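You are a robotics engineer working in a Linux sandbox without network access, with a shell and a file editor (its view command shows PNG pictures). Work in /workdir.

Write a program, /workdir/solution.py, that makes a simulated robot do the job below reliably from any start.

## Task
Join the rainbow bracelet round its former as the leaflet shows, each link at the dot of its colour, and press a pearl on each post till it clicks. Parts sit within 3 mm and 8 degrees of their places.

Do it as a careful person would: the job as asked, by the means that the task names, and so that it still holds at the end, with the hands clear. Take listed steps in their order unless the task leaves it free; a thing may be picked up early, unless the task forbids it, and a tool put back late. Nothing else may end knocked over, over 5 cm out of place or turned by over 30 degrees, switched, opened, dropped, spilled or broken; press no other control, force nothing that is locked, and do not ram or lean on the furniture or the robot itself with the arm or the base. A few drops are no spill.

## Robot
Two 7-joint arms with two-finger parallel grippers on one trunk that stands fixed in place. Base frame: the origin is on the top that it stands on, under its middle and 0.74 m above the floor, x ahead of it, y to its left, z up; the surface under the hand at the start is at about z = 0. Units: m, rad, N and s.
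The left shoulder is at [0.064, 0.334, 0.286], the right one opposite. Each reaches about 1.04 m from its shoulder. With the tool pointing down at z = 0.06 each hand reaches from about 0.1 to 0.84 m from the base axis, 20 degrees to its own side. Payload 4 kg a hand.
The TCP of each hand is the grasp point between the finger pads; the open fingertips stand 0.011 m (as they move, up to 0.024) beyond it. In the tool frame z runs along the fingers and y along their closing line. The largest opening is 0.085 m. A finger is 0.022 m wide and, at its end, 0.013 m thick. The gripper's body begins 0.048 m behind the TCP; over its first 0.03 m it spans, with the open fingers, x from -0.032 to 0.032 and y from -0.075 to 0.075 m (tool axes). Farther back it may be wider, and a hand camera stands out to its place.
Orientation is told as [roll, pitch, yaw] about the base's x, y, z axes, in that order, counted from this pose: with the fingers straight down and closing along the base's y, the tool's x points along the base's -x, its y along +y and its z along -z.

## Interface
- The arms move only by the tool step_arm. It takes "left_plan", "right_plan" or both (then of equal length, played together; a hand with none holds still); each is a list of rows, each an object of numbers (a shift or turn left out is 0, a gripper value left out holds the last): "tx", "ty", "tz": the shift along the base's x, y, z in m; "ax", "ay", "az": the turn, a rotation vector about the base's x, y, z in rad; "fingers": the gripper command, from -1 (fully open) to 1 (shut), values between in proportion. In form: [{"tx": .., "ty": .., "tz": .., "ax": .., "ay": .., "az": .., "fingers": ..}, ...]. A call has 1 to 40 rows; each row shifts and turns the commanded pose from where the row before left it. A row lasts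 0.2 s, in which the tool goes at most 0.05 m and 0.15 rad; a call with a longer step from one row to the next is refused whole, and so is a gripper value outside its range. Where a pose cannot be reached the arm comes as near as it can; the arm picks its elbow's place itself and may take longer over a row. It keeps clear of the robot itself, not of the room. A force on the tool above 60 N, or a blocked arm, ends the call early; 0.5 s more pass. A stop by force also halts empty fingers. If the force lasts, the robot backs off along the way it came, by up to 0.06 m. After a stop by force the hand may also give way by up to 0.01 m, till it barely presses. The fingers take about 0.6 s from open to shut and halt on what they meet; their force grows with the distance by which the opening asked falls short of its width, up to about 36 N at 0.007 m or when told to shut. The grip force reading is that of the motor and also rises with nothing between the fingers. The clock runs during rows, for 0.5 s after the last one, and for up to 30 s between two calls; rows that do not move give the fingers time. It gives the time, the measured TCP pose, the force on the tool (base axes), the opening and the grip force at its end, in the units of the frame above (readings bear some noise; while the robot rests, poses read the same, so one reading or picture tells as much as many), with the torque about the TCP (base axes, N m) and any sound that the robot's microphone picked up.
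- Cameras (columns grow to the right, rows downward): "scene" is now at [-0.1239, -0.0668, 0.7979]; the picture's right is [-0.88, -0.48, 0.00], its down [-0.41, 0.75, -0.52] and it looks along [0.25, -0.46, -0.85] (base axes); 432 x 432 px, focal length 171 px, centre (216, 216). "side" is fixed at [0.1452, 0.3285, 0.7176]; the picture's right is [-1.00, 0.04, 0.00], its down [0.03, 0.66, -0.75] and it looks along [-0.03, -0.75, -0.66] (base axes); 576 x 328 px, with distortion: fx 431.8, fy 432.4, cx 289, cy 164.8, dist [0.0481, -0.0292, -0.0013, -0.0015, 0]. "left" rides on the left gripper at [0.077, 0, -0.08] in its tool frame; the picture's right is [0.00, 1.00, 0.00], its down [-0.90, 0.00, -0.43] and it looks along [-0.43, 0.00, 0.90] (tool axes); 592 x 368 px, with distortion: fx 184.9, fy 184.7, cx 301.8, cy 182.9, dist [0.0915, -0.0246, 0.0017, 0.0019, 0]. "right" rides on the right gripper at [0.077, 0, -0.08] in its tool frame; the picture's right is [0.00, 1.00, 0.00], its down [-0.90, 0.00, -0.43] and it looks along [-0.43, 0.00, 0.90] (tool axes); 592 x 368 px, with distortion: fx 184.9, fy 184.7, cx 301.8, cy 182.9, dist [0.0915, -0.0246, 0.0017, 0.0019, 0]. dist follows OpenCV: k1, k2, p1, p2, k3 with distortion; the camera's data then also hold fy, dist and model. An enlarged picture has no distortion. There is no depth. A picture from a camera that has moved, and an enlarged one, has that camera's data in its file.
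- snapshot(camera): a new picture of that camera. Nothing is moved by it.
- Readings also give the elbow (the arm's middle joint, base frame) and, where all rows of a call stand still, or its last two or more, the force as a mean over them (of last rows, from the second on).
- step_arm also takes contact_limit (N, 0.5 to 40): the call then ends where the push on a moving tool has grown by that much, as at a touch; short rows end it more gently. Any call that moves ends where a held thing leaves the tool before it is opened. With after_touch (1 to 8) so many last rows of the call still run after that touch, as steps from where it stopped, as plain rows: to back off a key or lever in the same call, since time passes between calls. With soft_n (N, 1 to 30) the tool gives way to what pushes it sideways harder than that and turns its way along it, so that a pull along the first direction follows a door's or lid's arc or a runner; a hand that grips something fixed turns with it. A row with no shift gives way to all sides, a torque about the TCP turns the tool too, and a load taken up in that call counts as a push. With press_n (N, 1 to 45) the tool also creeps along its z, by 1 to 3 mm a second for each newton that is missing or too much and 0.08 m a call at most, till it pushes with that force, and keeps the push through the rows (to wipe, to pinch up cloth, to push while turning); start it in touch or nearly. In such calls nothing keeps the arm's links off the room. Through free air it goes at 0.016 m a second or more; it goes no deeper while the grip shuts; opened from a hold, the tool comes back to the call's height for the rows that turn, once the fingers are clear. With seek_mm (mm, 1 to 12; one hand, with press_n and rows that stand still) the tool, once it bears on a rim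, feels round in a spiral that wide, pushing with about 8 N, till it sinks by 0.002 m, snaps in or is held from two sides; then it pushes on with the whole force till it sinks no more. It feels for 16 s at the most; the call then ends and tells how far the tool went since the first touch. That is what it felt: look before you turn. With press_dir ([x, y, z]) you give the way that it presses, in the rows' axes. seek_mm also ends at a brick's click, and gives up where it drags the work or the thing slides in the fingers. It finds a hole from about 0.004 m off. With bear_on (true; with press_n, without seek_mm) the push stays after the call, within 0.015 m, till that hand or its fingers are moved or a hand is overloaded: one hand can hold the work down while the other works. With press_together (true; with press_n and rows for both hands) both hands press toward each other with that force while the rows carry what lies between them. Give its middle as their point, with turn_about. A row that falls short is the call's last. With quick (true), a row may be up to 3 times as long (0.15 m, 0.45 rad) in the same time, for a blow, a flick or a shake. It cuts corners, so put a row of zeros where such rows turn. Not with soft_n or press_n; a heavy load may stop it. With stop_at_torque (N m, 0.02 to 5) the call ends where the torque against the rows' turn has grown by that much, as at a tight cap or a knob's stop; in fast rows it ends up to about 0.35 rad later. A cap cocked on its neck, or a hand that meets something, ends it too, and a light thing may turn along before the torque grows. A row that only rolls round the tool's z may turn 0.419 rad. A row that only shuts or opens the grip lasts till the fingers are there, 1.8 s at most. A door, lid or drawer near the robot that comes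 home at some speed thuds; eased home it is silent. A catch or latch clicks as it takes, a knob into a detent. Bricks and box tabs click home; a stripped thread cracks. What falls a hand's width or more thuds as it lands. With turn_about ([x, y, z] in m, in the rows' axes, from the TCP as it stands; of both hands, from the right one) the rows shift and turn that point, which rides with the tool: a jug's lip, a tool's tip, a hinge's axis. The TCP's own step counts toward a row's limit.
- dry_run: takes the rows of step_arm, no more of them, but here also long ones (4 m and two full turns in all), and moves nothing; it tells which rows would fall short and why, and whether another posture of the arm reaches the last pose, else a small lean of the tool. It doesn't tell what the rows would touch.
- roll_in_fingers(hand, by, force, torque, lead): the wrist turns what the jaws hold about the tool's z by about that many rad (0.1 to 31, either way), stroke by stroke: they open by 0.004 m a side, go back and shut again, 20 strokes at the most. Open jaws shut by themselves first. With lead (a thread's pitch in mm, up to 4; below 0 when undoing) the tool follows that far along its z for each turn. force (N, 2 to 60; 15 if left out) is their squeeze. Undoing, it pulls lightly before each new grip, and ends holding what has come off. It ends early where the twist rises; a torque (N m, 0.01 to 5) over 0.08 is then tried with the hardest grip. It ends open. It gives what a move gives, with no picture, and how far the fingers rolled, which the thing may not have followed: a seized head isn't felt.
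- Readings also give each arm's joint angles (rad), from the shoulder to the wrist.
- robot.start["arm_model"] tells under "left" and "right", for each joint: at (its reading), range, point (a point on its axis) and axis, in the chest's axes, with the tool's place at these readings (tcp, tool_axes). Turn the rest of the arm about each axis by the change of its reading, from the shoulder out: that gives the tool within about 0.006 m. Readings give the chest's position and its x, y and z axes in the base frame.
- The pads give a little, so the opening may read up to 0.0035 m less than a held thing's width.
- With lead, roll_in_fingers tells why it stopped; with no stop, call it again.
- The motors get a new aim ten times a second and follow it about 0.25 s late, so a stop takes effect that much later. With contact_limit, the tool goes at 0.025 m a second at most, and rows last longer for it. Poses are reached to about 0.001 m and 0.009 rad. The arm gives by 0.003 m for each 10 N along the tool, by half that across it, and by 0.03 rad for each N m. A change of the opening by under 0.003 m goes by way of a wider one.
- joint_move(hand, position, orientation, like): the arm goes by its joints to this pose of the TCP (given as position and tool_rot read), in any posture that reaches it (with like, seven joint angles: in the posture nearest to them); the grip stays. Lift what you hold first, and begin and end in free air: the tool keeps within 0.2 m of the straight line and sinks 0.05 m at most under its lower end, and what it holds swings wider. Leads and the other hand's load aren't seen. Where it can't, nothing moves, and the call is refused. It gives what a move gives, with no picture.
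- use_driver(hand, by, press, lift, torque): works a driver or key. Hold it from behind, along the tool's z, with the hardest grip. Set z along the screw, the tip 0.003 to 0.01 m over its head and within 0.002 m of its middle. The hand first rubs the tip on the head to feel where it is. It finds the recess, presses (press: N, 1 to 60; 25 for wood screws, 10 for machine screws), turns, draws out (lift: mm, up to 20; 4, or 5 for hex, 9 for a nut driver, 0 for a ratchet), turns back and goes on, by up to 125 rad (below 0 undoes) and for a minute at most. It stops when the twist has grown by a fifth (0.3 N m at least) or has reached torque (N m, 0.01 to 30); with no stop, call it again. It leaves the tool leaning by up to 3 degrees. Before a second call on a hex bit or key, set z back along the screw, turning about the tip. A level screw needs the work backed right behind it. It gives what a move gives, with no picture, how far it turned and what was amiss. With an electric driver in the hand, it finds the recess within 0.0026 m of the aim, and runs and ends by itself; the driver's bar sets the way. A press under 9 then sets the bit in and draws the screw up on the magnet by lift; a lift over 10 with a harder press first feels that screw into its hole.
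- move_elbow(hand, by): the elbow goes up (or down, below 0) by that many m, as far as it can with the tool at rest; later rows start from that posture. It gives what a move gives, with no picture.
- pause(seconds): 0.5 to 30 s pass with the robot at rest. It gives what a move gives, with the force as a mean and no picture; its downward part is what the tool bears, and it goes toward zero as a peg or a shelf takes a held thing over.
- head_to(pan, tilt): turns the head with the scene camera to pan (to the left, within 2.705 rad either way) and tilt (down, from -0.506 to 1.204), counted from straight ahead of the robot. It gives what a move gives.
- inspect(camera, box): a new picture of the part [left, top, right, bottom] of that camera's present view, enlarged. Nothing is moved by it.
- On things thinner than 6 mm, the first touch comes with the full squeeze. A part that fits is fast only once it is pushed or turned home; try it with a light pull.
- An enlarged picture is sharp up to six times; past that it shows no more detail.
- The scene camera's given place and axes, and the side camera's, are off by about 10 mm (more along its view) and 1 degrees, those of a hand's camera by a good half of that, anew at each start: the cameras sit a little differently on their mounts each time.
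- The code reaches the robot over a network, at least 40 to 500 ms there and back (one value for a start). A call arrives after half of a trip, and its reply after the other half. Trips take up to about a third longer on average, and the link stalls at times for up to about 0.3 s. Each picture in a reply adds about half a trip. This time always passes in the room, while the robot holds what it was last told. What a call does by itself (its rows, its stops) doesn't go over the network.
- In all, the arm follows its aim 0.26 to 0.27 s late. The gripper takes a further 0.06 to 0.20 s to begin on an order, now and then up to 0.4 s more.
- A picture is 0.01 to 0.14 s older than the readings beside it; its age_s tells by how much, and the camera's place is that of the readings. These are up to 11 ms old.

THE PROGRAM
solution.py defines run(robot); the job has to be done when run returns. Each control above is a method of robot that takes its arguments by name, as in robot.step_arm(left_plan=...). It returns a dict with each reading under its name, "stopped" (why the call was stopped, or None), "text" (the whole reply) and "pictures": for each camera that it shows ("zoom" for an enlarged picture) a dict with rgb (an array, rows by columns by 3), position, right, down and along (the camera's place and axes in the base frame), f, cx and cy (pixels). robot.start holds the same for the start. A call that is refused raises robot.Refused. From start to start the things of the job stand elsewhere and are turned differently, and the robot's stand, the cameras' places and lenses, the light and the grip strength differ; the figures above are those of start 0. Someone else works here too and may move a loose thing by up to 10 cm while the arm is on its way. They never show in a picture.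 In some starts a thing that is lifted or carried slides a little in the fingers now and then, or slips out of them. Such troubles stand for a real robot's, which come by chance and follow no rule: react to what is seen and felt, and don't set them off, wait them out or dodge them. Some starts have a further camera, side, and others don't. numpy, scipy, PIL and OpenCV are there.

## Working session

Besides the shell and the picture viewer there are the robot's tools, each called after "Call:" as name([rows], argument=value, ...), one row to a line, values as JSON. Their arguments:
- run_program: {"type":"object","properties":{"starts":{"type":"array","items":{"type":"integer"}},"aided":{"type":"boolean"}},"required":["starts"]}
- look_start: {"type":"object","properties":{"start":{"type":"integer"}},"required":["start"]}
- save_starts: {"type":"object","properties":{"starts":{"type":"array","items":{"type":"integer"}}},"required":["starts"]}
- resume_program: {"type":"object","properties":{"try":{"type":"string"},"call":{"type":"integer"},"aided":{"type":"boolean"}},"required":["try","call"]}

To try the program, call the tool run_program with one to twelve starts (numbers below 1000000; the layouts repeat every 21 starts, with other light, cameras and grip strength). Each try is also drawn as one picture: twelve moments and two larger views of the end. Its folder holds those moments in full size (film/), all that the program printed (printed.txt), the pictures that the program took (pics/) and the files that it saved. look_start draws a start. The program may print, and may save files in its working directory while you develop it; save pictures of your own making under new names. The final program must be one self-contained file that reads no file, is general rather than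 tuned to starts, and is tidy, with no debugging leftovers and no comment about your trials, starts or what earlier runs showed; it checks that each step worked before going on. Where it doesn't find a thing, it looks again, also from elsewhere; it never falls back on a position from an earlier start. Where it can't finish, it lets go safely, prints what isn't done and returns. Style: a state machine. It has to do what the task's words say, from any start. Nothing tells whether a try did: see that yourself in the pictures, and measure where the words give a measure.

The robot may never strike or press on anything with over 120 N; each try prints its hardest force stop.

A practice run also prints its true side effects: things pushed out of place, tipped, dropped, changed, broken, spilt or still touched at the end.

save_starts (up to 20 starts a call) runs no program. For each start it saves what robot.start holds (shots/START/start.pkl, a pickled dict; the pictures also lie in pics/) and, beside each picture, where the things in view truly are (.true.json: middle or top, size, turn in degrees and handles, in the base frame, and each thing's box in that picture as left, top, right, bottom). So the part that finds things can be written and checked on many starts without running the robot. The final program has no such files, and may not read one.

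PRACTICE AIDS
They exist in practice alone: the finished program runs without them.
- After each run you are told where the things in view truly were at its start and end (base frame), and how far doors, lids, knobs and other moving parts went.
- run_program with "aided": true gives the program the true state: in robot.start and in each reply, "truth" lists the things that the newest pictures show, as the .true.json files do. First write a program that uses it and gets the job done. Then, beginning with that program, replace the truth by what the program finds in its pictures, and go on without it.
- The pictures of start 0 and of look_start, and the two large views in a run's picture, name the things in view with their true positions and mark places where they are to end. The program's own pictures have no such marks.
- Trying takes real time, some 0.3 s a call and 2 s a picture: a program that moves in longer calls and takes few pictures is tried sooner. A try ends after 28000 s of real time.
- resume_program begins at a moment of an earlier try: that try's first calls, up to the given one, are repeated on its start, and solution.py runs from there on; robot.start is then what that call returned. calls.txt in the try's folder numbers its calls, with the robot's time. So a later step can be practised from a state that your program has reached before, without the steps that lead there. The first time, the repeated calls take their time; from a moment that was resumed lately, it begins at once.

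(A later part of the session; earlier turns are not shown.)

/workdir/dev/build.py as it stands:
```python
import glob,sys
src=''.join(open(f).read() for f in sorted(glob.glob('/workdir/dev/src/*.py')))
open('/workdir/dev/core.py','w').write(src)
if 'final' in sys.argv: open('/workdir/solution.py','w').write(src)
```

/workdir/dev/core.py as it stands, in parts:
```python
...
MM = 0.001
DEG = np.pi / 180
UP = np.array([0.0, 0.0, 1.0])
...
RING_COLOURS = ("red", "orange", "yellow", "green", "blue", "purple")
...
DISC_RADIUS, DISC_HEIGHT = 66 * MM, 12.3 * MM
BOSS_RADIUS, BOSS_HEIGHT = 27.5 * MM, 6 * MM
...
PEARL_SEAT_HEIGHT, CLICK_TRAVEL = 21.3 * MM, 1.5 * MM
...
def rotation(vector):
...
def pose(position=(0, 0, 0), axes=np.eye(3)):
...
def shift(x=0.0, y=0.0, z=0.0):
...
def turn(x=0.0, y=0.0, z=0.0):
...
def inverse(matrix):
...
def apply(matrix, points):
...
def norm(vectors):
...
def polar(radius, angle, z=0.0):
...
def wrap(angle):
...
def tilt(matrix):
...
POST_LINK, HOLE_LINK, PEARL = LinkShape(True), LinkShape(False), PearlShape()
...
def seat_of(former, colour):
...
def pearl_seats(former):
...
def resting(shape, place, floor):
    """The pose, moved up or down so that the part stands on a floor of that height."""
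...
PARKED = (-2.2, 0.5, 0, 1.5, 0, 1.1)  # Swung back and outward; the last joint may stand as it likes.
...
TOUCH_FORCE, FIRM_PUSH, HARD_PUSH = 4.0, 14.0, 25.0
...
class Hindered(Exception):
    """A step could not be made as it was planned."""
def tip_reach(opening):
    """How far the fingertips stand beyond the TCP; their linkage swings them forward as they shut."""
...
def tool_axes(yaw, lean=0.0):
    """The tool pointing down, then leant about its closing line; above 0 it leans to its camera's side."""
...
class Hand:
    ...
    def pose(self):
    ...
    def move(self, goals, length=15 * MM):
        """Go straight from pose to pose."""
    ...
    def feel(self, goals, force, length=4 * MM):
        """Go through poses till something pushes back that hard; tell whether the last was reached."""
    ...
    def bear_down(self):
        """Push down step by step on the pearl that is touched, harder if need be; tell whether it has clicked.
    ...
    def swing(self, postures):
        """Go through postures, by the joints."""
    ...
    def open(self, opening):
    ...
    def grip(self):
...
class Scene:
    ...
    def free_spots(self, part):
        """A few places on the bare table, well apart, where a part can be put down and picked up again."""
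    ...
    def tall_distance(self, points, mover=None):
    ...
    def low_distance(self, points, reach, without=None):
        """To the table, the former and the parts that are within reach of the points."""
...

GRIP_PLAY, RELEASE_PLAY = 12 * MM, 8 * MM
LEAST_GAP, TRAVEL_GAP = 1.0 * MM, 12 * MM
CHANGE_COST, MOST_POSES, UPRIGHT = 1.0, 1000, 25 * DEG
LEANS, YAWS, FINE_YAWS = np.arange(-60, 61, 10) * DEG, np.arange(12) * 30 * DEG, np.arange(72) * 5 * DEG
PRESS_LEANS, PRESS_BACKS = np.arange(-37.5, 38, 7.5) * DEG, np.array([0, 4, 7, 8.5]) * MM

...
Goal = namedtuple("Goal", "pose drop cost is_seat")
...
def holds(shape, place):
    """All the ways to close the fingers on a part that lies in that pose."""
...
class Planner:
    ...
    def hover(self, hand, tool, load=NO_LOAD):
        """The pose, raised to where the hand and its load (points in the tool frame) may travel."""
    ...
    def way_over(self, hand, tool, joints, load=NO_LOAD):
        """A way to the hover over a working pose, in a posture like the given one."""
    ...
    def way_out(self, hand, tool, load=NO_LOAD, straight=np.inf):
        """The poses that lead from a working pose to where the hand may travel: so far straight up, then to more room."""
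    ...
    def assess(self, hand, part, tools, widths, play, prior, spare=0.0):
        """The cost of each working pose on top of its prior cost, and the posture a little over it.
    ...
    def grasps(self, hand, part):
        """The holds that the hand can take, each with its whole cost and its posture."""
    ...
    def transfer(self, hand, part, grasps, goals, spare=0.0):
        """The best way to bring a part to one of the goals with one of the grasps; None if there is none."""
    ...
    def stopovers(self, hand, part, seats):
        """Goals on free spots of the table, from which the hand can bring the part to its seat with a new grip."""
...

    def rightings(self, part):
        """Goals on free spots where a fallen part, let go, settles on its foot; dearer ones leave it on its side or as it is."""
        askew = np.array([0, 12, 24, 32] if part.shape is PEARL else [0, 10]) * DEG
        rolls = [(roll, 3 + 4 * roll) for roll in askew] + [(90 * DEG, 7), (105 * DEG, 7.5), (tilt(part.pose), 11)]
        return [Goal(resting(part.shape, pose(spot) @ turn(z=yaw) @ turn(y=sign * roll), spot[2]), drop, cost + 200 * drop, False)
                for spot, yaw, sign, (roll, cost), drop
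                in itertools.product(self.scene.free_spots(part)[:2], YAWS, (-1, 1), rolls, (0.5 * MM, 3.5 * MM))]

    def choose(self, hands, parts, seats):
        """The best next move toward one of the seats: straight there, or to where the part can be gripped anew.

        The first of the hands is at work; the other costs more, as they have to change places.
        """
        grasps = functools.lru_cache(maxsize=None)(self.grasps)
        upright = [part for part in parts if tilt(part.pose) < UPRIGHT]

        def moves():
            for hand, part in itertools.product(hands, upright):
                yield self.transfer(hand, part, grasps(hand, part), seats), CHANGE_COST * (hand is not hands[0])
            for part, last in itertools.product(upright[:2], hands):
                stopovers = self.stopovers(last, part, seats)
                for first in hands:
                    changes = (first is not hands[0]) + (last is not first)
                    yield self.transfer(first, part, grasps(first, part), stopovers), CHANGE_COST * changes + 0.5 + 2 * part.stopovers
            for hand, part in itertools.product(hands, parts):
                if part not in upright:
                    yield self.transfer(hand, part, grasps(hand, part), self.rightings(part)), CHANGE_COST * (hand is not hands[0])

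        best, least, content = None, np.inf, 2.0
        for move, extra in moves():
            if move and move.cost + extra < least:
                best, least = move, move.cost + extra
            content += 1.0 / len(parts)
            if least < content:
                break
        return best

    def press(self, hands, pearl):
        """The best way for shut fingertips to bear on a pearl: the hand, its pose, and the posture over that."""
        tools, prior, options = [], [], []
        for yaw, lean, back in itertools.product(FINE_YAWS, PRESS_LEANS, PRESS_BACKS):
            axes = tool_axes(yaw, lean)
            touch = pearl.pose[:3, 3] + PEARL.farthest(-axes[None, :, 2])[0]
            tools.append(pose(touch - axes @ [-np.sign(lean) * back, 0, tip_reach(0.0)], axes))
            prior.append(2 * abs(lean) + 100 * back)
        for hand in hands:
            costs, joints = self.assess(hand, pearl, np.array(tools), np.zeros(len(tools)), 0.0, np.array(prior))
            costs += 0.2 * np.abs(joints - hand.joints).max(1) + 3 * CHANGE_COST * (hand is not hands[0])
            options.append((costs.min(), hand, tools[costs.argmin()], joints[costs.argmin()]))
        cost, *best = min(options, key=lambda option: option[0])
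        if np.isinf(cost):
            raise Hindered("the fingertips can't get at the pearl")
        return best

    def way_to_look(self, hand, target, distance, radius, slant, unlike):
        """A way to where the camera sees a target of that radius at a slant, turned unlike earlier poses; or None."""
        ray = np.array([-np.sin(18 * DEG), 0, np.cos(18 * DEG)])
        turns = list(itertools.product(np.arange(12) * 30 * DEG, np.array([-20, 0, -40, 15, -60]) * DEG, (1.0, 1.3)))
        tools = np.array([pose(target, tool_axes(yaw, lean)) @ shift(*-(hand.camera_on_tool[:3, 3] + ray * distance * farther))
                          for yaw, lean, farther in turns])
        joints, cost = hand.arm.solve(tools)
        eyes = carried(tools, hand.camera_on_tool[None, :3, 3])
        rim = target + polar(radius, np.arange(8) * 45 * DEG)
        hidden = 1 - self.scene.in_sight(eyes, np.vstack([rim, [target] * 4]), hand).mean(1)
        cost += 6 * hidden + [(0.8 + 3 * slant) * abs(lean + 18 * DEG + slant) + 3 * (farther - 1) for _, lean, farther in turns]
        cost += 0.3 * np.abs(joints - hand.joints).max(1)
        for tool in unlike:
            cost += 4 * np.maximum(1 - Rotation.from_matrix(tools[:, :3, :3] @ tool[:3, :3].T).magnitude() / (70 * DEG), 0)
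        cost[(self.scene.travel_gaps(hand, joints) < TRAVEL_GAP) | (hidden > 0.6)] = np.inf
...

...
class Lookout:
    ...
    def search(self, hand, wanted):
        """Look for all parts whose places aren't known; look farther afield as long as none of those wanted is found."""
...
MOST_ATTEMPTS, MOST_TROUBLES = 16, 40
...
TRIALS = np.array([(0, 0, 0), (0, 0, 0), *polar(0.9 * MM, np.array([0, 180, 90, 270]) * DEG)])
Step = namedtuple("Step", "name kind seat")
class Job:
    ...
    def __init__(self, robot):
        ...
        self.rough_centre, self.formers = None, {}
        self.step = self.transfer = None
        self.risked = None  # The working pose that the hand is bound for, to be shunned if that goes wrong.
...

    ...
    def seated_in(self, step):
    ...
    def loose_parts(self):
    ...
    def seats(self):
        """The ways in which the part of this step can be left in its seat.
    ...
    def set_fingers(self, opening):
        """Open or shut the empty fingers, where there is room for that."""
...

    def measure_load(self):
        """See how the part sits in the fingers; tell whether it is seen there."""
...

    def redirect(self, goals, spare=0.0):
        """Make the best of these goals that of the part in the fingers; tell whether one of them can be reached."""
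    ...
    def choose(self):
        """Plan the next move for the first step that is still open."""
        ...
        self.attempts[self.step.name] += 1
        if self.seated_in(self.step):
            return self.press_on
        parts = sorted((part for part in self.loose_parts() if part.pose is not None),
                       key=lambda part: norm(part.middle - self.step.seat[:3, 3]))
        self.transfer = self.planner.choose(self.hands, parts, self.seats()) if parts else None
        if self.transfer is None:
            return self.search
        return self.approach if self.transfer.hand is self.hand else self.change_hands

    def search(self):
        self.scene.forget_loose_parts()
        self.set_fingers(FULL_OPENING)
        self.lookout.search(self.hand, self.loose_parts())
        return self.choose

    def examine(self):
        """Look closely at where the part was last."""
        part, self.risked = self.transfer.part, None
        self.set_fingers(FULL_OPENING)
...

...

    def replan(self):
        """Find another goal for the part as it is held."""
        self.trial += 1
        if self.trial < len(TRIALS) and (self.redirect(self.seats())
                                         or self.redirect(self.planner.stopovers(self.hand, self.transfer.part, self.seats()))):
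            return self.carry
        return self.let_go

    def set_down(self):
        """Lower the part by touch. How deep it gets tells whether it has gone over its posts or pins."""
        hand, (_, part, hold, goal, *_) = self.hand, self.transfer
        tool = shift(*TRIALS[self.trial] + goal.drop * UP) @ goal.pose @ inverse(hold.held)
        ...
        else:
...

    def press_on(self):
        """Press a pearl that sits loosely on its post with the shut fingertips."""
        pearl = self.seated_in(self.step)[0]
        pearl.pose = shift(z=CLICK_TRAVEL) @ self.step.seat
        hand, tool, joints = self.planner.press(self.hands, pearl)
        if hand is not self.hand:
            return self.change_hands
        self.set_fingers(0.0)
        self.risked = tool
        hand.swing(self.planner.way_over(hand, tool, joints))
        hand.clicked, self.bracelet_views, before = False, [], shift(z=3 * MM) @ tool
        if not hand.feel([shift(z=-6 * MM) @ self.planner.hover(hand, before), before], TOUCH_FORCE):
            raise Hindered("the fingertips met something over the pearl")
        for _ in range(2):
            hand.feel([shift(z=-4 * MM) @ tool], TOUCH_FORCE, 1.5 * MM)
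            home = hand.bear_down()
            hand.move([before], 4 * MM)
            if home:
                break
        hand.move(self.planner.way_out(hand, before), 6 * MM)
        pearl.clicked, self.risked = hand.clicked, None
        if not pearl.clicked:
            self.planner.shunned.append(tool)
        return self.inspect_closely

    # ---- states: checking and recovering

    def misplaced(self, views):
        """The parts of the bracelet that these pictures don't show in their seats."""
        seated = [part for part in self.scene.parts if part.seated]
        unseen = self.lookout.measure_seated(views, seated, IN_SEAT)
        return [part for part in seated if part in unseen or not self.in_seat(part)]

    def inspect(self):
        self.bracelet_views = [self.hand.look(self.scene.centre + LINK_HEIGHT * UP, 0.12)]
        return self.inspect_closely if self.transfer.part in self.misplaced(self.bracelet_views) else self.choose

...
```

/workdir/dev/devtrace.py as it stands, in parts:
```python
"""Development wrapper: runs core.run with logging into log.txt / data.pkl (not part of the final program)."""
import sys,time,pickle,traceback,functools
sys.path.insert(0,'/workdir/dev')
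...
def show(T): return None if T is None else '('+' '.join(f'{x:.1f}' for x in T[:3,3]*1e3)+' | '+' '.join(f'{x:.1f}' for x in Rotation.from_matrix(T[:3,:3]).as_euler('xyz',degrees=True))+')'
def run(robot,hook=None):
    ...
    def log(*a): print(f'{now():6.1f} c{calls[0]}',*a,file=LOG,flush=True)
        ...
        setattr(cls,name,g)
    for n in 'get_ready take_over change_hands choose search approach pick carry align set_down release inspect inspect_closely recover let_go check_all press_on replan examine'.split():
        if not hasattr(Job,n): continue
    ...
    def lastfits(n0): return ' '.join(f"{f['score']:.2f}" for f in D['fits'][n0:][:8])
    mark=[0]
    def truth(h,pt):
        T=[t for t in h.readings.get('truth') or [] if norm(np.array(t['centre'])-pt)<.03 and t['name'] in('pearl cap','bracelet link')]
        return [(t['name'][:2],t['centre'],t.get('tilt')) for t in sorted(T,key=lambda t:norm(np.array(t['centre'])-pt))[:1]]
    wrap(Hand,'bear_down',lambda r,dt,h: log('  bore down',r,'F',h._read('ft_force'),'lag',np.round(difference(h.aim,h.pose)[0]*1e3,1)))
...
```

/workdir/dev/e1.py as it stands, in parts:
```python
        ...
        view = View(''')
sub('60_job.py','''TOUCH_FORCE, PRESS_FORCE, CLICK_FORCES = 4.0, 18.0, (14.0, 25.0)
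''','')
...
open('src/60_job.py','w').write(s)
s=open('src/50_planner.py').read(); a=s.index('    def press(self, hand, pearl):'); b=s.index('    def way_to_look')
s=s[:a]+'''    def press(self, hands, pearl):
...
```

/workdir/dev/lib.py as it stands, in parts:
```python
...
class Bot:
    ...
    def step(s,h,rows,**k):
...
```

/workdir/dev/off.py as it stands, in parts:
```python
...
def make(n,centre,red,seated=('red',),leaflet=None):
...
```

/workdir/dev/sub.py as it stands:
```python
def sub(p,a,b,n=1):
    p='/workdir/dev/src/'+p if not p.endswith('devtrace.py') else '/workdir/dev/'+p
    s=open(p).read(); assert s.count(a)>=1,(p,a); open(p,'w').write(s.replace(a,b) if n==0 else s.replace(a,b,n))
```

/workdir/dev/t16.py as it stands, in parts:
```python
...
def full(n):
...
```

```bash
cd /workdir/dev && cat >> sub.py <<'EOF'
def between(f,a,b,new):
    p='/workdir/dev/src/'+f; s=open(p).read(); i=s.index(a); j=s.index(b,i) if b else len(s); open(p,'w').write(s[:i]+new+s[j:])
EOF
cat > e5.py <<'EOF'
from sub import *
sub('50_planner.py','GRIP_PLAY, RELEASE_PLAY = 12 * MM, 8 * MM\n','PLAY = 8 * MM  # By so much the fingers open wider than a part.\n')
for f in ('50_planner.py','60_job.py'):
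    for k in ('GRIP_PLAY','RELEASE_PLAY'): sub(f,k,'PLAY',0)
between('50_planner.py','    def rightings(self','    def choose(self','''    def rightings(self, hand, part):
        """Goals on free spots where a fallen part, let go, settles on its foot.

        Dearer ones leave it on its side, such that the hand can next take it from its top end, or as it is.
        """
        shape, goals = part.shape, []
        spots = np.array([pose(spot, rotation(yaw * UP)) for spot in self.scene.free_spots(part)[:3] for yaw in YAWS])
        rolls = [(askew * DEG, 3 + 0.08 * askew) for askew in ((0, 12, 22, 30) if shape is PEARL else (0, 10))]
        rolls += [(90 * DEG, 6), (105 * DEG, 6.3)] + [(np.pi, 12)] * int(tilt(part.pose) > 150 * DEG)
        for (roll, cost), sign in itertools.product(rolls, (-1, 1)) if len(spots) else ():
            lying, costs = resting(shape, turn(y=sign * roll), 0.0), np.full(len(spots), float(cost))
            if 45 * DEG < roll < 135 * DEG:
                hold = min(holds(shape, lying), key=lambda hold: hold.cost + 5 * abs(hold.held[2, 2] + np.cos(roll - 50 * DEG)))
                costs = self.assess(hand, part, spots @ hold.tool, np.full(len(spots), hold.grip.width), PLAY, costs)[0]
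            goals += [Goal(spots[k] @ lying, drop, costs[k] + 200 * drop, False)
                      for k in np.flatnonzero(np.isfinite(costs)) for drop in (0.5 * MM, 3.5 * MM)]
        return goals

''')
sub('50_planner.py','self.rightings(part))','self.rightings(hand, part))')
between('50_planner.py','    def press(self','    def way_to_look','''    def touch(self, hands, part, stroke=np.zeros(3)):
        """The best way for shut fingertips to bear on a part's top, all along a stroke: hand, pose, and posture over that."""
        corners, tools, prior, options = apply(part.pose, part.shape.corners), [], [], []
        for yaw, lean, back in itertools.product(FINE_YAWS, TOUCH_LEANS, TOUCH_BACKS):
            axes = tool_axes(yaw, lean)
            x, _, z = min((corners - part.middle) @ axes, key=lambda corner: corner[2])
            tools.append(pose(part.middle, axes) @ shift(x + np.sign(lean) * back, 0, z - tip_reach(0.0)))
            prior.append(2 * abs(lean) + 100 * back)
        for hand in hands:
            costs = np.array(prior)
            for way in {tuple(stroke), (0, 0, 0)}:
                costs, joints = self.assess(hand, part, shift(*way) @ np.array(tools), np.zeros(len(tools)), 0.0, costs)
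            costs += 0.2 * np.abs(joints - hand.joints).max(1) + 3 * CHANGE_COST * (hand is not hands[0])
            options.append((costs.min(), hand, tools[costs.argmin()], joints[costs.argmin()]))
        cost, *best = min(options, key=lambda option: option[0])
        if np.isinf(cost):
            raise Hindered(f"the fingertips can't get at the {part.kind} part")
        return best

    def stroke(self, part):
        """The level way along which a part in a corner gains the most room."""
        strokes = polar(np.array([12, 24])[:, None] * MM, FINE_YAWS[::3]).reshape(-1, 3)
        body = apply(part.pose, part.shape.corners) + 1.5 * MM * UP
        ways = body + strokes[:, None, None] * np.linspace(0.2, 1, 5)[:, None, None]
        blocked = self.scene.low_distance(ways, 5 * MM, part).min((1, 2)) < -1.5 * MM
        round_about = part.middle + 3 * MM * UP + polar(part.shape.radius + np.array([5, 12, 20])[:, None] * MM, YAWS).reshape(-1, 3)
        low = (self.scene.low_distance(round_about + strokes[:, None], 5 * MM, part) > 0).mean(1)
        tall = np.minimum(self.scene.tall_distance(part.middle + strokes), 0.1)
        return strokes[(low + 5 * tall - blocked).argmax()]

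''')
sub('50_planner.py','PRESS_LEANS, PRESS_BACKS =','TOUCH_LEANS, TOUCH_BACKS =')
between('60_job.py','''        if self.seated_in(self.step):
            return self.press_on''','    def search(self)','''        if self.seated_in(self.step):
            return self.press_on
        parts = sorted((part for part in self.loose_parts() if part.pose is not None),
                       key=lambda part: norm(part.middle - self.step.seat[:3, 3]))
        if not parts:
            return self.search
        if norm(parts[0].middle - self.scene.centre) < DISC_RADIUS and self.attempts[self.step.name] < MOST_ATTEMPTS / 2:
            del parts[1:]  # What has fallen on the former is in the way, and goes first.
        self.transfer = self.planner.choose(self.hands, parts, self.seats())
        self.part = self.transfer.part if self.transfer else parts[0]
        if self.transfer is None:
            return self.search if any(self.planner.grasps(hand, self.part) for hand in self.hands) else self.drag
        return self.approach if self.transfer.hand is self.hand else self.change_hands

''')
sub('60_job.py','self.step = self.transfer = None','self.step = self.part = self.transfer = None')
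sub('60_job.py','part, self.risked = self.transfer.part, None','part, self.risked = self.part, None')
sub('60_job.py','if self.transfer.part in self.misplaced','if self.part in self.misplaced')
between('60_job.py','    def replan(self):','    def set_down(self):','''    def replan(self):
        """Find another goal for the part as it is held."""
        hand, part, planner = self.hand, self.part, self.planner
        choices = [self.seats, lambda: planner.stopovers(hand, part, self.seats()), lambda: planner.rightings(hand, part)]
        righting = self.transfer.goal.drop and not self.transfer.goal.is_seat
        self.trial += 1
        if self.trial < len(TRIALS) and any(self.redirect(goals()) for goals in choices[2 if righting else 0:]):
            return self.carry
        return self.let_go

''')
between('60_job.py','    def press_on(self):','    # ---- states: checking','''    def press_on(self):
        """Press a pearl that sits loosely on its post with the shut fingertips."""
        pearl = self.seated_in(self.step)[0]
        pearl.pose = shift(z=CLICK_TRAVEL) @ self.step.seat
        hand, tool, joints = self.planner.touch(self.hands, pearl)
        if hand is not self.hand:
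            return self.change_hands
        before = self.bring_fingertips(tool, joints)
        hand.clicked = False
        for _ in range(2):
            hand.feel([shift(z=-4 * MM) @ tool], TOUCH_FORCE, 1.5 * MM)
            home = hand.bear_down()
            hand.move([before], 4 * MM)
            if home:
                break
        hand.move(self.planner.way_out(hand, before), 6 * MM)
        pearl.clicked, self.risked = hand.clicked, None
        if not pearl.clicked:
            self.planner.shunned.append(tool)
        return self.inspect_closely

    def drag(self):
        """Draw a part that can't be gripped where it lies to more room, with the shut fingertips on its top."""
        part, stroke = self.part, self.planner.stroke(self.part)
        hand, tool, joints = self.planner.touch(self.hands, part, stroke)
        if hand is not self.hand:
            return self.change_hands
        self.bring_fingertips(tool, joints)
        hand.feel([shift(z=-4 * MM) @ tool], TOUCH_FORCE / 2, 1.5 * MM)
        bearing_on = shift(z=-1.5 * MM) @ hand.aim
        hand.feel([bearing_on, shift(*stroke) @ bearing_on], 2 * TOUCH_FORCE, 2 * MM)
        hand.move(self.planner.way_out(hand, hand.aim), 6 * MM)
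        part.pose = shift(*0.7 * stroke) @ part.pose
        return self.examine

''')
sub('60_job.py','''    def measure_load(self):''','''    def bring_fingertips(self, tool, joints):
        """Bring the shut fingers to just over a working pose, and return that place."""
        hand, before = self.hand, shift(z=3 * MM) @ tool
        self.set_fingers(0.0)
        self.risked, self.bracelet_views = tool, []
        hand.swing(self.planner.way_over(hand, tool, joints))
        if not hand.feel([shift(z=-6 * MM) @ self.planner.hover(hand, before), before], TOUCH_FORCE):
            raise Hindered("the fingertips met something on their way down")
        return before

    def measure_load(self):''')
sub('devtrace.py',"replan examine'","replan examine drag'")
sub('devtrace.py',"import sys,time,pickle,traceback,functools","import sys,time,pickle,traceback,functools,warnings\nwarnings.filterwarnings('ignore','Gimbal')")
sub('devtrace.py',"    mark=[0]\n","    mark=[0]\n    wrap(Planner,'stroke',lambda r,dt,*a: log('  stroke',np.round(r*1e3,1)))\n    wrap(Planner,'touch',lambda r,dt,*a: log('  touch',r[0].side,show(r[1]),f'{dt:.1f}s'))\n")
EOF
python3 e5.py && python3 build.py && cat > t32.py <<'EOF'
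from core import *
from off import make
import time
lean=lambda T:round(np.degrees(np.arctan2(-T[2,0],-T[2,2])))
job=make(9,(0.1552,-0.2688),45,seated=RING_COLOURS); sc=job.scene; pl=job.planner
sc.bare_table=np.array([[x,y,0] for x in (.25,.3,.35) for y in (-.3,-.36,-.42)])
for h in job.hands[1:]: h.readings['right_joint angles']=[*PARKED,0]
for p,seat in zip(sc.pearls[:5],pearl_seats(sc.former)): p.pose,p.seated=seat,True
job.step=Step('p','pearl',pearl_seats(sc.former)[5]); part=sc.pearls[5]
for r,az,roll in ((0,0,0),(11,0,0),(16,100,85),(23,200,0),(23,30,85),(23,230,180)):
    part.pose=resting(PEARL,pose(sc.centre+polar(r*MM,az*DEG))@turn(y=roll*DEG)@shift(*-PEARL.middle),DISC_HEIGHT+BOSS_HEIGHT)
    t0=time.time(); t=pl.choose(job.hands,[part],job.seats())
    if t: print(r,az,roll,t.hand.side,'seat' if t.goal.is_seat else round(tilt(t.goal.pose)/DEG),f'cost {t.cost:.1f} {time.time()-t0:.1f}s'); continue
    s=pl.stroke(part); print(r,az,roll,'grasps',[len(pl.grasps(h,part)) for h in job.hands],'stroke',np.round(s*1e3),'-> r',norm((part.middle+s-sc.centre)[:2]).round(4),end=' ')
    try: h,T,_=pl.touch(job.hands,part,s); print(h.side,lean(T),f'{time.time()-t0:.1f}s')
    except Hindered as e: print(e)
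part.pose=None; part=sc.links['orange']; part.seated=False; job.step=Step('o','orange',seat_of(sc.former,'orange'))
for yaw in (0,90,180,270):
  for roll in (-90,73,180):
    part.pose=resting(part.shape,pose((.171,-.385,0))@turn(z=yaw*DEG,)@turn(y=roll*DEG),0)
    t0=time.time(); t=pl.choose(job.hands,[part],job.seats())
    print(yaw,roll,t and (t.hand.side,round(tilt(t.goal.pose)/DEG),lean(t.hold.tool),lean(t.goal.pose@inverse(t.hold.held)),t.goal.drop,round(t.cost,1)),f'{time.time()-t0:.1f}s',end=' ')
    if t and tilt(t.goal.pose)>1:
        part.pose=t.goal.pose; t=pl.choose(job.hands,[part],job.seats()); print('then',t and (t.hand.side,round(tilt(t.goal.pose)/DEG),lean(t.hold.tool),lean(t.goal.pose@inverse(t.hold.held)),t.goal.drop,round(t.cost,1)),end='')
    print()
EOF
python3 t32.py
```

```text
0 0 0 left seat cost 1.4 0.7s
11 0 0 left seat cost 3.8 0.5s
16 100 85 grasps [0, 0] stroke [  3. -12.   0.] -> r 0.0042 left -22 2.9s
23 200 0 grasps [0, 0] stroke [21. 12.  0.] -> r 0.0042 left 15 3.1s
23 30 85 grasps [0, 0] stroke [-21. -12.   0.] -> r 0.001 the fingertips can't get at the pearl part
23 230 180 grasps [0, 0] stroke [17. 17.  0.] -> r 0.0023 left 7 2.7s
0 -90 ('right', 90, -60, -60, 0.0005, np.float64(9.4)) 1.2s then ('right', 0, -50, 40, 0.0005, np.float64(4.9))
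0 73 ('right', 0, -50, 23, 0.0005, np.float64(4.6)) 1.9s 
0 180 ('right', 105, -60, 15, 0.0005, np.float64(10.0)) 1.4s then ('left', 0, 40, -65, 0.0005, np.float64(5.0))
90 -90 ('right', 0, -60, 30, 0.0005, np.float64(4.9)) 1.4s 
90 73 ('right', 90, -60, -43, 0.0005, np.float64(9.4)) 1.2s then ('left', 0, -60, 30, 0.0005, np.float64(4.3))
90 180 ('right', 105, -60, 15, 0.0005, np.float64(10.9)) 1.3s then ('right', 0, -60, 45, 0.0005, np.float64(5.4))
180 -90 ('right', 0, -60, 30, 0.0005, np.float64(5.0)) 1.5s 
180 73 ('right', 90, -60, -43, 0.0005, np.float64(9.1)) 1.3s then ('right', 0, -50, 40, 0.0005, np.float64(4.7))
180 180 ('right', 105, -60, 15, 0.0005, np.float64(10.9)) 1.5s then ('left', 0, 40, -65, 0.0005, np.float64(5.3))
270 -90 ('right', 90, -60, -60, 0.0005, np.float64(9.7)) 1.1s then ('left', 0, -60, 30, 0.0005, np.float64(4.5))
270 73 ('right', 0, -50, 23, 0.0005, np.float64(4.8)) 1.6s 
270 180 ('right', 90, -60, 30, 0.0005, np.float64(10.0)) 1.4s then ('right', 0, -60, 30, 0.0005, np.float64(4.7))
```

```bash
cd /workdir && cat > dev/brief2.sh <<'EOF'
#!/bin/bash
# usage: brief2.sh NNN -> per start: the lines about fallen parts
for d in /workdir/runs/$1_start${3:-*}; do echo "== $(basename $d) $(tail -1 $d/log.txt | cut -c1-16) | $(tail -1 $d/printed.txt | cut -c1-80)"; grep -E "REFUSED|!!|LET_GO|REPLAN|Traceback|Error|no plan|none|again None|  examine|STAGE|DRAG|stroke|PRESS_ON|bore|heard: [^s]" $d/log.txt | sed -E 's/ c[0-9]+ +/ /; s/\(([-0-9.]+ [-0-9.]+ [-0-9.]+) \|[^)]*\)/(\1)/; s/ v[0-9]+ +/ /' | cut -c1-150 | head -${2:-30}; done
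EOF
chmod +x dev/brief2.sh
```

```text
(no output)
```

Call:
run_program(starts=[47,51,52,53], aided=true)

```text
start 47: the program ran to its end; ended at 3221 s after 1730 calls; force stops 0; side effects: none; picture: runs/031_start47/film.png
truly, at the start (base frame, m): bracelet link middle [0.159, -0.392, 0.011], turned 13.0 degrees; bracelet link middle [0.015, -0.136, 0.015], turned 51.0 degrees; bracelet link middle [0.02, -0.219, 0.011], turned -134.0 degrees; bracelet link middle [0.334, -0.333, 0.015], turned 73.0 degrees; bracelet link middle [0.306, -0.415, 0.011], turned 87.0 degrees; pearl cap middle [0.204, -0.115, 0.011], turned -39.0 degrees; pearl cap middle [0.243, -0.147, 0.011], turned -39.0 degrees; pearl cap middle [0.282, -0.178, 0.011], turned -39.0 degrees; pearl cap middle [0.321, -0.21, 0.011], turned -39.0 degrees; pearl cap middle [0.359, -0.241, 0.011], turned -39.0 degrees; pearl cap middle [0.398, -0.273, 0.011], turned -39.0 degrees; rainbow bracelet leaflet middle [0.324, 0.041, 0.133], turned -41.0 degrees; felt pearl pad middle [0.301, -0.194, 0.003], turned -39.0 degrees; starter link middle [0.179, -0.245, 0.027], turned 45.0 degrees
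truly, at the end (base frame, m): bracelet link middle [0.189, -0.278, 0.023], turned -15.0 degrees; bracelet link middle [0.165, -0.301, 0.027], turned -75.0 degrees; bracelet link middle [0.132, -0.292, 0.023], turned -135.0 degrees; bracelet link middle [0.123, -0.26, 0.027], turned 166.0 degrees; bracelet link middle [0.147, -0.236, 0.023], turned 105.0 degrees; pearl cap middle [0.13, -0.243, 0.039], turned 36.0 degrees; pearl cap middle [0.147, -0.304, 0.039], turned 5.0 degrees; pearl cap middle [0.121, -0.278, 0.039], turned 36.0 degrees; pearl cap middle [0.177, -0.279, 0.025], turned -99.0 degrees; pearl cap middle [0.182, -0.294, 0.039], turned -54.0 degrees; pearl cap middle [0.165, -0.234, 0.039], turned -114.0 degrees; starter link middle [0.18, -0.245, 0.027], turned 45.0 degrees; felt pearl pad middle [0.301, -0.194, 0.003], turned -39.0 degrees; rainbow bracelet leaflet middle [0.324, 0.041, 0.133], turned -41.0 degrees
dropping yellow [ 227. -299.   69.]
carry: forced drop
dropping orange [ 164. -356.   69.]
carry: forced drop
dropping pearl [ 192. -286.   65.]
carry: forced drop
drag: the fingertips can't get at the pearl part
drag: the fingertips can't get at the pearl part
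drag: the fingertips can't get at the pearl part
drag: the fingertips can't get at the pearl part
drag: the fingertips can't get at the pearl part
drag: the fingertips can't get at the pearl part
drag: the fingertips can't get at the pearl part
Not done: pearl 2

start 51: the program ran to its end; ended at 3722 s after 1909 calls; force stops 0; side effects: none; picture: runs/031_start51/film.png
truly, at the start (base frame, m): bracelet link middle [0.186, -0.393, 0.011], turned 22.0 degrees; bracelet link middle [0.054, -0.179, 0.015], turned 35.0 degrees; bracelet link middle [0.005, -0.203, 0.011], turned -92.0 degrees; bracelet link middle [0.265, -0.343, 0.015], turned 59.0 degrees; bracelet link middle [0.395, -0.444, 0.011], turned 49.0 degrees; pearl cap middle [0.157, -0.111, 0.011], turned -45.0 degrees; pearl cap middle [0.192, -0.147, 0.011], turned -45.0 degrees; pearl cap middle [0.227, -0.182, 0.011], turned -45.0 degrees; pearl cap middle [0.262, -0.218, 0.011], turned -45.0 degrees; pearl cap middle [0.297, -0.253, 0.011], turned -45.0 degrees; pearl cap middle [0.332, -0.289, 0.011], turned -45.0 degrees; rainbow bracelet leaflet middle [0.443, -0.106, 0.133], turned -55.0 degrees; felt pearl pad middle [0.244, -0.2, 0.003], turned -45.0 degrees
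truly, at the end (base frame, m): bracelet link middle [0.188, -0.277, 0.023], turned -15.0 degrees; bracelet link middle [0.165, -0.301, 0.027], turned -75.0 degrees; bracelet link middle [0.132, -0.293, 0.023], turned -135.0 degrees; bracelet link middle [0.123, -0.26, 0.027], turned 166.0 degrees; bracelet link middle [0.147, -0.237, 0.023], turned 105.0 degrees; pearl cap middle [0.13, -0.244, 0.039], turned -88.0 degrees; pearl cap middle [0.165, -0.234, 0.039], turned -86.0 degrees; pearl cap middle [0.121, -0.278, 0.039], turned 30.0 degrees; pearl cap middle [0.181, -0.294, 0.039], turned -167.0 degrees; pearl cap middle [0.191, -0.259, 0.039], turned 34.0 degrees; pearl cap middle [0.147, -0.304, 0.039], turned -150.0 degrees; starter link middle [0.179, -0.245, 0.027], turned 46.0 degrees; felt pearl pad middle [0.244, -0.2, 0.003], turned -45.0 degrees; rainbow bracelet leaflet middle [0.443, -0.106, 0.133], turned -55.0 degrees
dropping blue [ 258. -337.   61.]
carry: forced drop
pick: the fingers did not close on the blue part as planned
pick: the fingers did not close on the blue part as planned
carry: the part has slipped from its grip
dropping pearl [ 255. -221.   66.]
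carry: forced drop
dropping pearl [ 161. -293.   64.]
carry: forced drop
dropping pearl [ 149. -293.   67.]
carry: forced drop
pick: the fingers did not close on the pearl part as planned
carry: the part has slipped from its grip
recover: stopped in row 1 (right hand): the held thing left the tool; the commanded pose is now the measured one
pick: the part has slipped from its grip
The bracelet is finished.

start 52: the program ran to its end; ended at 1633 s after 737 calls; force stops 0; side effects: none; picture: runs/031_start52/film.png
truly, at the start (base frame, m): bracelet link middle [0.27, -0.371, 0.011], turned 48.0 degrees; bracelet link middle [0.064, -0.085, 0.015], turned 62.0 degrees; bracelet link middle [0.011, -0.218, 0.011], turned -148.0 degrees; bracelet link middle [0.286, -0.297, 0.015], turned 75.0 degrees; bracelet link middle [0.211, -0.502, 0.011], turned 63.0 degrees; pearl cap middle [0.145, -0.062, 0.011], turned -46.0 degrees; pearl cap middle [0.18, -0.098, 0.011], turned -46.0 degrees; pearl cap middle [0.215, -0.134, 0.011], turned -46.0 degrees; pearl cap middle [0.249, -0.17, 0.011], turned -46.0 degrees; pearl cap middle [0.284, -0.206, 0.011], turned -46.0 degrees; pearl cap middle [0.319, -0.242, 0.011], turned -46.0 degrees; rainbow bracelet leaflet middle [0.369, 0.001, 0.133], turned -60.0 degrees; felt pearl pad middle [0.232, -0.152, 0.003], turned -46.0 degrees
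truly, at the end (base frame, m): bracelet link middle [0.188, -0.278, 0.023], turned -15.0 degrees; bracelet link middle [0.164, -0.301, 0.027], turned -75.0 degrees; bracelet link middle [0.132, -0.293, 0.023], turned -135.0 degrees; bracelet link middle [0.123, -0.26, 0.027], turned 166.0 degrees; bracelet link middle [0.147, -0.236, 0.023], turned 105.0 degrees; pearl cap middle [0.165, -0.234, 0.039], turned -61.0 degrees; pearl cap middle [0.13, -0.243, 0.039], turned 3.0 degrees; pearl cap middle [0.146, -0.304, 0.039], turned -2.0 degrees; pearl cap middle [0.121, -0.278, 0.039], turned 31.0 degrees; pearl cap middle [0.19, -0.26, 0.039], turned 126.0 degrees; pearl cap middle [0.181, -0.294, 0.039], turned -91.0 degrees; starter link middle [0.179, -0.245, 0.027], turned 45.0 degrees; felt pearl pad middle [0.232, -0.152, 0.003], turned -46.0 degrees; rainbow bracelet leaflet middle [0.369, 0.001, 0.133], turned -60.0 degrees
dropping yellow [ 142. -190.   75.]
carry: forced drop
dropping pearl [ 173. -274.   85.]
carry: forced drop
dropping pearl [ 174. -113.   58.]
carry: forced drop
dropping pearl [  12. -180.   58.]
carry: forced drop
The bracelet is finished.

start 53: the program ran to its end; ended at 864 s after 382 calls; force stops 0; side effects: none; picture: runs/031_start53/film.png
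truly, at the start (base frame, m): bracelet link middle [0.164, -0.396, 0.011], turned 2.0 degrees; bracelet link middle [0.041, -0.146, 0.015], turned 64.0 degrees; bracelet link middle [0.017, -0.207, 0.011], turned -132.0 degrees; bracelet link middle [0.243, -0.34, 0.015], turned 72.0 degrees; bracelet link middle [0.372, -0.472, 0.011], turned 85.0 degrees; pearl cap middle [0.126, -0.108, 0.011], turned -39.0 degrees; pearl cap middle [0.165, -0.14, 0.011], turned -39.0 degrees; pearl cap middle [0.204, -0.171, 0.011], turned -39.0 degrees; pearl cap middle [0.243, -0.202, 0.011], turned -39.0 degrees; pearl cap middle [0.282, -0.233, 0.011], turned -39.0 degrees; pearl cap middle [0.321, -0.265, 0.011], turned -39.0 degrees; rainbow bracelet leaflet middle [0.276, 0.032, 0.133], turned -39.0 degrees; masking tape roll middle [0.757, -0.233, 0.012], turned -45.0 degrees; felt pearl pad middle [0.223, -0.187, 0.003], turned -39.0 degrees; sealed paste pot middle [0.813, -0.318, 0.042], turned -45.0 degrees
truly, at the end (base frame, m): bracelet link middle [0.164, -0.396, 0.011], turned 2.0 degrees; bracelet link middle [0.041, -0.146, 0.015], turned 64.0 degrees; bracelet link middle [0.017, -0.207, 0.011], turned -132.0 degrees; bracelet link middle [0.153, -0.259, 0.027], turned -144.0 degrees; bracelet link middle [0.372, -0.472, 0.011], turned 85.0 degrees; pearl cap middle [0.126, -0.108, 0.011], turned -39.0 degrees; pearl cap middle [0.165, -0.14, 0.011], turned -39.0 degrees; pearl cap middle [0.204, -0.171, 0.011], turned -39.0 degrees; pearl cap middle [0.243, -0.202, 0.011], turned -39.0 degrees; pearl cap middle [0.282, -0.233, 0.011], turned -39.0 degrees; pearl cap middle [0.321, -0.265, 0.011], turned -39.0 degrees; starter link middle [0.179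, -0.245, 0.027], turned 44.0 degrees; felt pearl pad middle [0.223, -0.187, 0.003], turned -39.0 degrees; rainbow bracelet leaflet middle [0.276, 0.032, 0.133], turned -39.0 degrees
dropping blue [ 168. -288.   77.]
carry: forced drop
carry: the part has slipped from its grip
Not done: blue link, yellow link, orange link, green link, purple link, pearl 5, pearl 4, pearl 6, pearl 3, pearl 1, pearl 2
```

```bash
cd /workdir && dev/brief2.sh 031 34
```

```text
== 031_start47 3221.1 c1730 END | Not done: pearl 2
 183.8 plan left STAGE (275.7 -288.7 0.2) w41 tilt 0 lean -10 drop 0 cost 2.93 2.3s
 199.5 plan left STAGE (275.7 -288.7 0.2) w41 tilt 0 lean -10 drop 0 cost 2.01 2.0s
 271.9 !! Hindered forced drop
 324.8 examine yellow [ 236. -301.    5.] None tilt False best 0.52 [] 3.5s
 355.0 examine yellow [ 276. -255.    7.] (265.1 -251.2 10.5) tilt 89 best 0.79 [('br', [0.279, -0.254, 0.008], 90)] 3.3s
 355.0 plan right STAGE (335.7 -328.7 0.2) w41 tilt 0 lean -40 drop 0 cost 4.86 4.3s
 382.9 plan right STAGE (335.7 -328.7 0.2) w41 tilt 0 lean -40 drop 0 cost 4.87 3.9s
 455.5 examine yellow [ 333. -329.   11.] (335.9 -329.8 0.6) tilt 1 best 0.79 [('br', [0.333, -0.33, 0.015], 0)] 2.8s
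 515.9 !! Hindered forced drop
 793.5 !! Hindered forced drop
 881.4 examine pearl [ 174. -277.   18.] (170.1 -276.4 24.1) tilt 85 best 0.9 [('pe', [0.175, -0.279, 0.024], 86)] 3.4s
 881.4 no plan 0.7s
 881.4 DRAG r pearl 3
 881.4 stroke [-20.8  12.    0. ]
 892.0 no plan 0.7s
 892.0 DRAG l pearl 3
 892.0 stroke [-20.8  12.    0. ]
 955.8 examine pearl [ 160. -270.   25.] (168.8 -276.4 23.8) tilt 83 best 0.92 [('pe', [0.174, -0.278, 0.024], 86)] 3.4s
 955.8 no plan 0.7s
 955.8 DRAG l pearl 3
 955.8 stroke [-17.  17.   0.]
 955.8 !! Hindered the fingertips can't get at the pearl part
1032.0 examine pearl [ 174. -279.   18.] (168.8 -276.2 24.0) tilt 84 best 0.93 [('pe', [0.174, -0.278, 0.024], 86)] 3.3s
1032.0 no plan 0.8s
1032.0 DRAG l pearl 3
1032.0 stroke [-17.  17.   0.]
1084.2 examine pearl [ 162. -266.   25.] (166.4 -282.4 23.4) tilt 82 best 0.91 [('pe', [0.172, -0.284, 0.024], 85)] 3.4s
1119.8 no plan 0.8s
1119.8 DRAG l pearl 1
1119.8 stroke [-17.  17.   0.]
1174.5 examine pearl [ 160. -272.   24.] (166.4 -281.7 24.1) tilt 84 best 0.93 [('pe', [0.172, -0.283, 0.024], 85)] 3.3s
1174.5 no plan 0.8s
1174.5 DRAG l pearl 1
1174.5 stroke [-17.  17.   0.]
== 031_start51 3722.3 c1908 END | The bracelet is finished.
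 156.6 !! Hindered forced drop
 232.7 examine blue [ 206. -374.    7.] (213.7 -364.7 8.4) tilt 102 best 0.75 [('br', [0.203, -0.375, 0.007], 102)] 2.8s
 232.7 plan right STAGE (255.6 -408.6 0.4) w41 tilt 0 lean -60 drop 0 cost 6.31 2.3s
 253.7 !! Hindered the fingers did not close on the blue part as planned
 312.0 examine blue [ 206. -373.    7.] (213.2 -364.1 8.3) tilt 102 best 0.73 [('br', [0.203, -0.375, 0.007], 102)] 2.7s
 312.0 plan right STAGE (255.6 -408.6 0.4) w41 tilt 0 lean -60 drop 0 cost 8.39 2.4s
 333.3 !! Hindered the fingers did not close on the blue part as planned
 398.8 examine blue [ 211. -362.    7.] (220.2 -355.3 8.1) tilt 102 best 0.79 [('br', [0.208, -0.363, 0.007], 102)] 3.0s
 398.8 plan left STAGE (255.6 -328.6 10.3) w41 tilt 105 lean 10 drop 0 cost 8.40 2.2s
 417.2 plan left STAGE (255.6 -328.6 10.3) w41 tilt 105 lean 10 drop 0 cost 8.37 2.1s
 450.7 !! Hindered the part has slipped from its grip
 517.9 examine blue [ 215. -339.    6.] (204.0 -339.7 11.2) tilt 90 best 0.72 [('br', [0.218, -0.337, 0.008], 90)] 3.3s
 517.9 plan left STAGE (235.6 -448.6 0.4) w41 tilt 0 lean -40 drop 0 cost 6.63 2.4s
 586.3 examine blue [ 234. -451.   11.] (237.0 -446.4 0.2) tilt 0 best 0.75 [('br', [0.236, -0.448, 0.015], 0)] 3.8s
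 594.4 again None was (237.0 -446.4 0.2) [0.00]
 598.9 examine blue [ 236. -449.   11.] None tilt False best 0 [] 0.2s
 926.9 !! Hindered forced drop
 988.0 examine pearl [ 218. -187.   11.] (217.5 -187.4 17.1) tilt 180 best 0.97 [('pe', [0.217, -0.188, 0.011], 180)] 3.1s
1010.3 !! Hindered forced drop
1064.9 examine pearl [ 217. -187.   11.] (217.5 -187.4 17.0) tilt 180 best 0.86 [('pe', [0.217, -0.188, 0.011], 180)] 3.2s
1080.4 examine pearl [ 141. -260.   18.] (137.6 -255.2 23.9) tilt 82 best 0.94 [('pe', [0.141, -0.26, 0.024], 85)] 3.1s
1080.4 no plan 1.0s
1080.4 DRAG r pearl 4
1080.4 stroke [23.2 -6.2  0. ]
1095.4 no plan 0.9s
1095.4 DRAG l pearl 4
1095.4 stroke [ 20.8 -12.    0. ]
1154.7 examine pearl [ 156. -268.   25.] (142.6 -259.5 29.0) tilt 132 best 0.93 [('pe', [0.145, -0.263, 0.025], 126)] 3.7s
1154.7 no plan 0.9s
1154.7 DRAG l pearl 4
1154.7 stroke [10.4 -6.   0. ]
1201.5 examine pearl [ 152. -267.   25.] None tilt False best 0.45 [('pe', [0.149, -0.267, 0.024], 180)] 3.4s
1228.2 examine pearl [ 218. -187.   11.] (217.6 -187.9 16.2) tilt 180 best 0.99 [('pe', [0.217, -0.188, 0.011], 180)] 3.1s
1254.8 examine pearl [ 148. -268.   18.] (148.9 -267.6 30.1) tilt 180 best 0.97 [('pe', [0.149, -0.267, 0.024], 180)] 3.4s
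== 031_start52 1632.5 c737 END | The bracelet is finished.
 129.0 plan left STAGE (95.4 -149.2 0.6) w14 tilt 0 lean -30 drop 0 cost 3.58 1.3s
 205.4 !! Hindered forced drop
 281.7 examine yellow [ 121. -156.    8.] (110.6 -153.2 11.2) tilt 89 best 0.78 [('br', [0.125, -0.157, 0.008], 90)] 2.8s
 281.7 plan left STAGE (-4.6 -149.2 0.6) w41 tilt 0 lean -40 drop 0 cost 4.45 3.2s
 356.2 examine yellow [  -7. -149.   11.] (-2.4 -148.9 0.5) tilt 0 best 0.73 [('br', [-0.004, -0.148, 0.015], 0)] 2.9s
 596.3 !! Hindered forced drop
 664.9 examine pearl [ 146. -260.   19.] (141.4 -261.4 24.9) tilt 83 best 0.93 [('pe', [0.147, -0.26, 0.024], 85)] 3.6s
 664.9 no plan 0.8s
 664.9 DRAG l pearl 4
 664.9 stroke [ 8.5 -8.5  0. ]
 716.1 examine pearl [ 153. -266.   26.] (142.3 -265.9 23.3) tilt 68 best 0.79 [('pe', [0.148, -0.264, 0.024], 86)] 4.1s
 716.1 no plan 0.8s
 716.1 DRAG l pearl 4
 716.1 stroke [10.4 -6.   0. ]
 759.5 examine pearl [ 155. -269.   25.] (141.0 -265.5 24.1) tilt 83 best 0.91 [('pe', [0.147, -0.264, 0.024], 86)] 3.4s
 759.5 no plan 0.8s
 759.5 DRAG l pearl 4
 759.5 stroke [10.4 -6.   0. ]
 809.2 examine pearl [ 154. -269.   25.] (147.6 -268.9 28.9) tilt 131 best 0.8 [('pe', [0.152, -0.267, 0.025], 126)] 3.4s
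 809.2 plan left STAGE (95.4 -169.2 7.3) w13 tilt 90 lean -50 drop 0 cost 8.11 1.2s
 862.0 examine pearl [ 101. -169.    7.] (95.3 -167.5 7.2) tilt 83 best 0.91 [('pe', [0.101, -0.167, 0.006], 85)] 2.9s
 925.4 !! Hindered forced drop
 977.2 examine pearl [ 100. -167.    6.] (95.2 -167.3 6.5) tilt 83 best 0.93 [('pe', [0.101, -0.167, 0.006], 85)] 3.4s
1093.0 plan left STAGE (95.4 -169.2 2.4) w13 tilt 22 lean -50 drop 0 cost 6.37 2.9s
1120.4 REPLAN l pearl 2
1171.8 examine pearl [  94. -168.    8.] (114.4 -179.4 12.1) tilt 180 best 0.93 [('pe', [0.115, -0.179, 0.006], 180)] 3.1s
1171.8 plan left STAGE (95.4 -169.2 8.9) w13 tilt 105 lean -50 drop 4 cost 12.90 7.6s
1264.6 LET_GO l pearl 2
1353.5 examine pearl [  79. -112.    6.] (83.1 -114.6 6.2) tilt 86 best 0.84 [('pe', [0.078, -0.111, 0.006], 85)] 3.4s
1353.5 plan left STAGE (-24.6 -169.2 3.0) w13 tilt 30 lean -10 drop 4 cost 7.90 2.0s
1411.5 examine pearl [ -27. -169.    8.] (-24.3 -168.9 0.8) tilt 0 best 0.89 [('pe', [-0.024, -0.168, 0.006], 0)] 3.0s
1434.1 !! Hindered forced drop
1512.7 examine pearl [  50. -241.    6.] (52.9 -244.6 6.5) tilt 84 best 0.92 [('pe', [0.05, -0.239, 0.006], 85)] 3.9s
1512.7 plan left STAGE (-24.6 -169.2 1.6) w13 tilt 12 lean 10 drop 4 cost 7.47 1.4s
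== 031_start53  863.7 c382 END | Not done: blue link, yellow link, orange link, green link, purple link, pearl 5,
 159.6 !! Hindered forced drop
 243.0 examine blue [ 141. -281.   28.] (144.0 -290.5 29.2) tilt 90 best 0.77 [('br', [0.14, -0.276, 0.027], 90)] 5.3s
 243.0 plan left STAGE (235.9 -389.4 0.1) w41 tilt 0 lean 40 drop 0 cost 6.07 1.7s
 256.8 plan left STAGE (235.9 -389.4 0.1) w41 tilt 0 lean 40 drop 0 cost 6.18 1.7s
 292.7 !! Hindered the part has slipped from its grip
 351.6 examine blue [ 155. -263.   26.] (159.9 -270.4 29.7) tilt 89 best 0.76 [('br', [0.153, -0.257, 0.027], 90)] 6.2s
 351.6 no plan 1.1s
 351.6 DRAG l blue link
 351.6 stroke [ 8.5 -8.5  0. ]
 401.9 examine blue [ 161. -267.   27.] (160.6 -270.9 29.8) tilt 89 best 0.74 [('br', [0.152, -0.258, 0.027], 90)] 5.9s
 401.9 no plan 1.1s
 401.9 DRAG l blue link
 401.9 stroke [ 8.5 -8.5  0. ]
 458.8 examine blue [ 161. -268.   28.] (160.4 -270.9 29.1) tilt 89 best 0.76 [('br', [0.152, -0.258, 0.027], 90)] 5.7s
 458.8 no plan 1.1s
 458.8 DRAG l blue link
 458.8 stroke [ 8.5 -8.5  0. ]
 513.8 examine blue [ 160. -268.   27.] (160.8 -271.2 29.4) tilt 89 best 0.74 [('br', [0.153, -0.259, 0.027], 90)] 5.7s
 513.8 no plan 1.1s
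 513.8 DRAG l blue link
 513.8 stroke [ 8.5 -8.5  0. ]
 567.9 examine blue [ 161. -269.   27.] (161.0 -271.3 29.5) tilt 90 best 0.74 [('br', [0.153, -0.259, 0.027], 90)] 5.9s
 567.9 no plan 1.0s
 567.9 DRAG l blue link
 567.9 stroke [ 8.5 -8.5  0. ]
 622.3 examine blue [ 161. -269.   27.] (161.1 -271.2 29.5) tilt 90 best 0.75 [('br', [0.153, -0.259, 0.027], 90)] 5.9s
 622.3 no plan 1.1s
 622.3 DRAG l blue link
 622.3 stroke [ 8.5 -8.5  0. ]
 677.1 examine blue [ 161. -269.   27.] (161.1 -271.2 29.5) tilt 90 best 0.75 [('br', [0.153, -0.259, 0.027], 90)] 5.8s
 677.1 no plan 1.1s
 677.1 DRAG l blue link
 677.1 stroke [ 8.5 -8.5  0. ]
 732.5 examine blue [ 161. -269.   27.] (159.9 -272.0 29.8) tilt 90 best 0.76 [('br', [0.152, -0.259, 0.027], 90)] 6.1s
```

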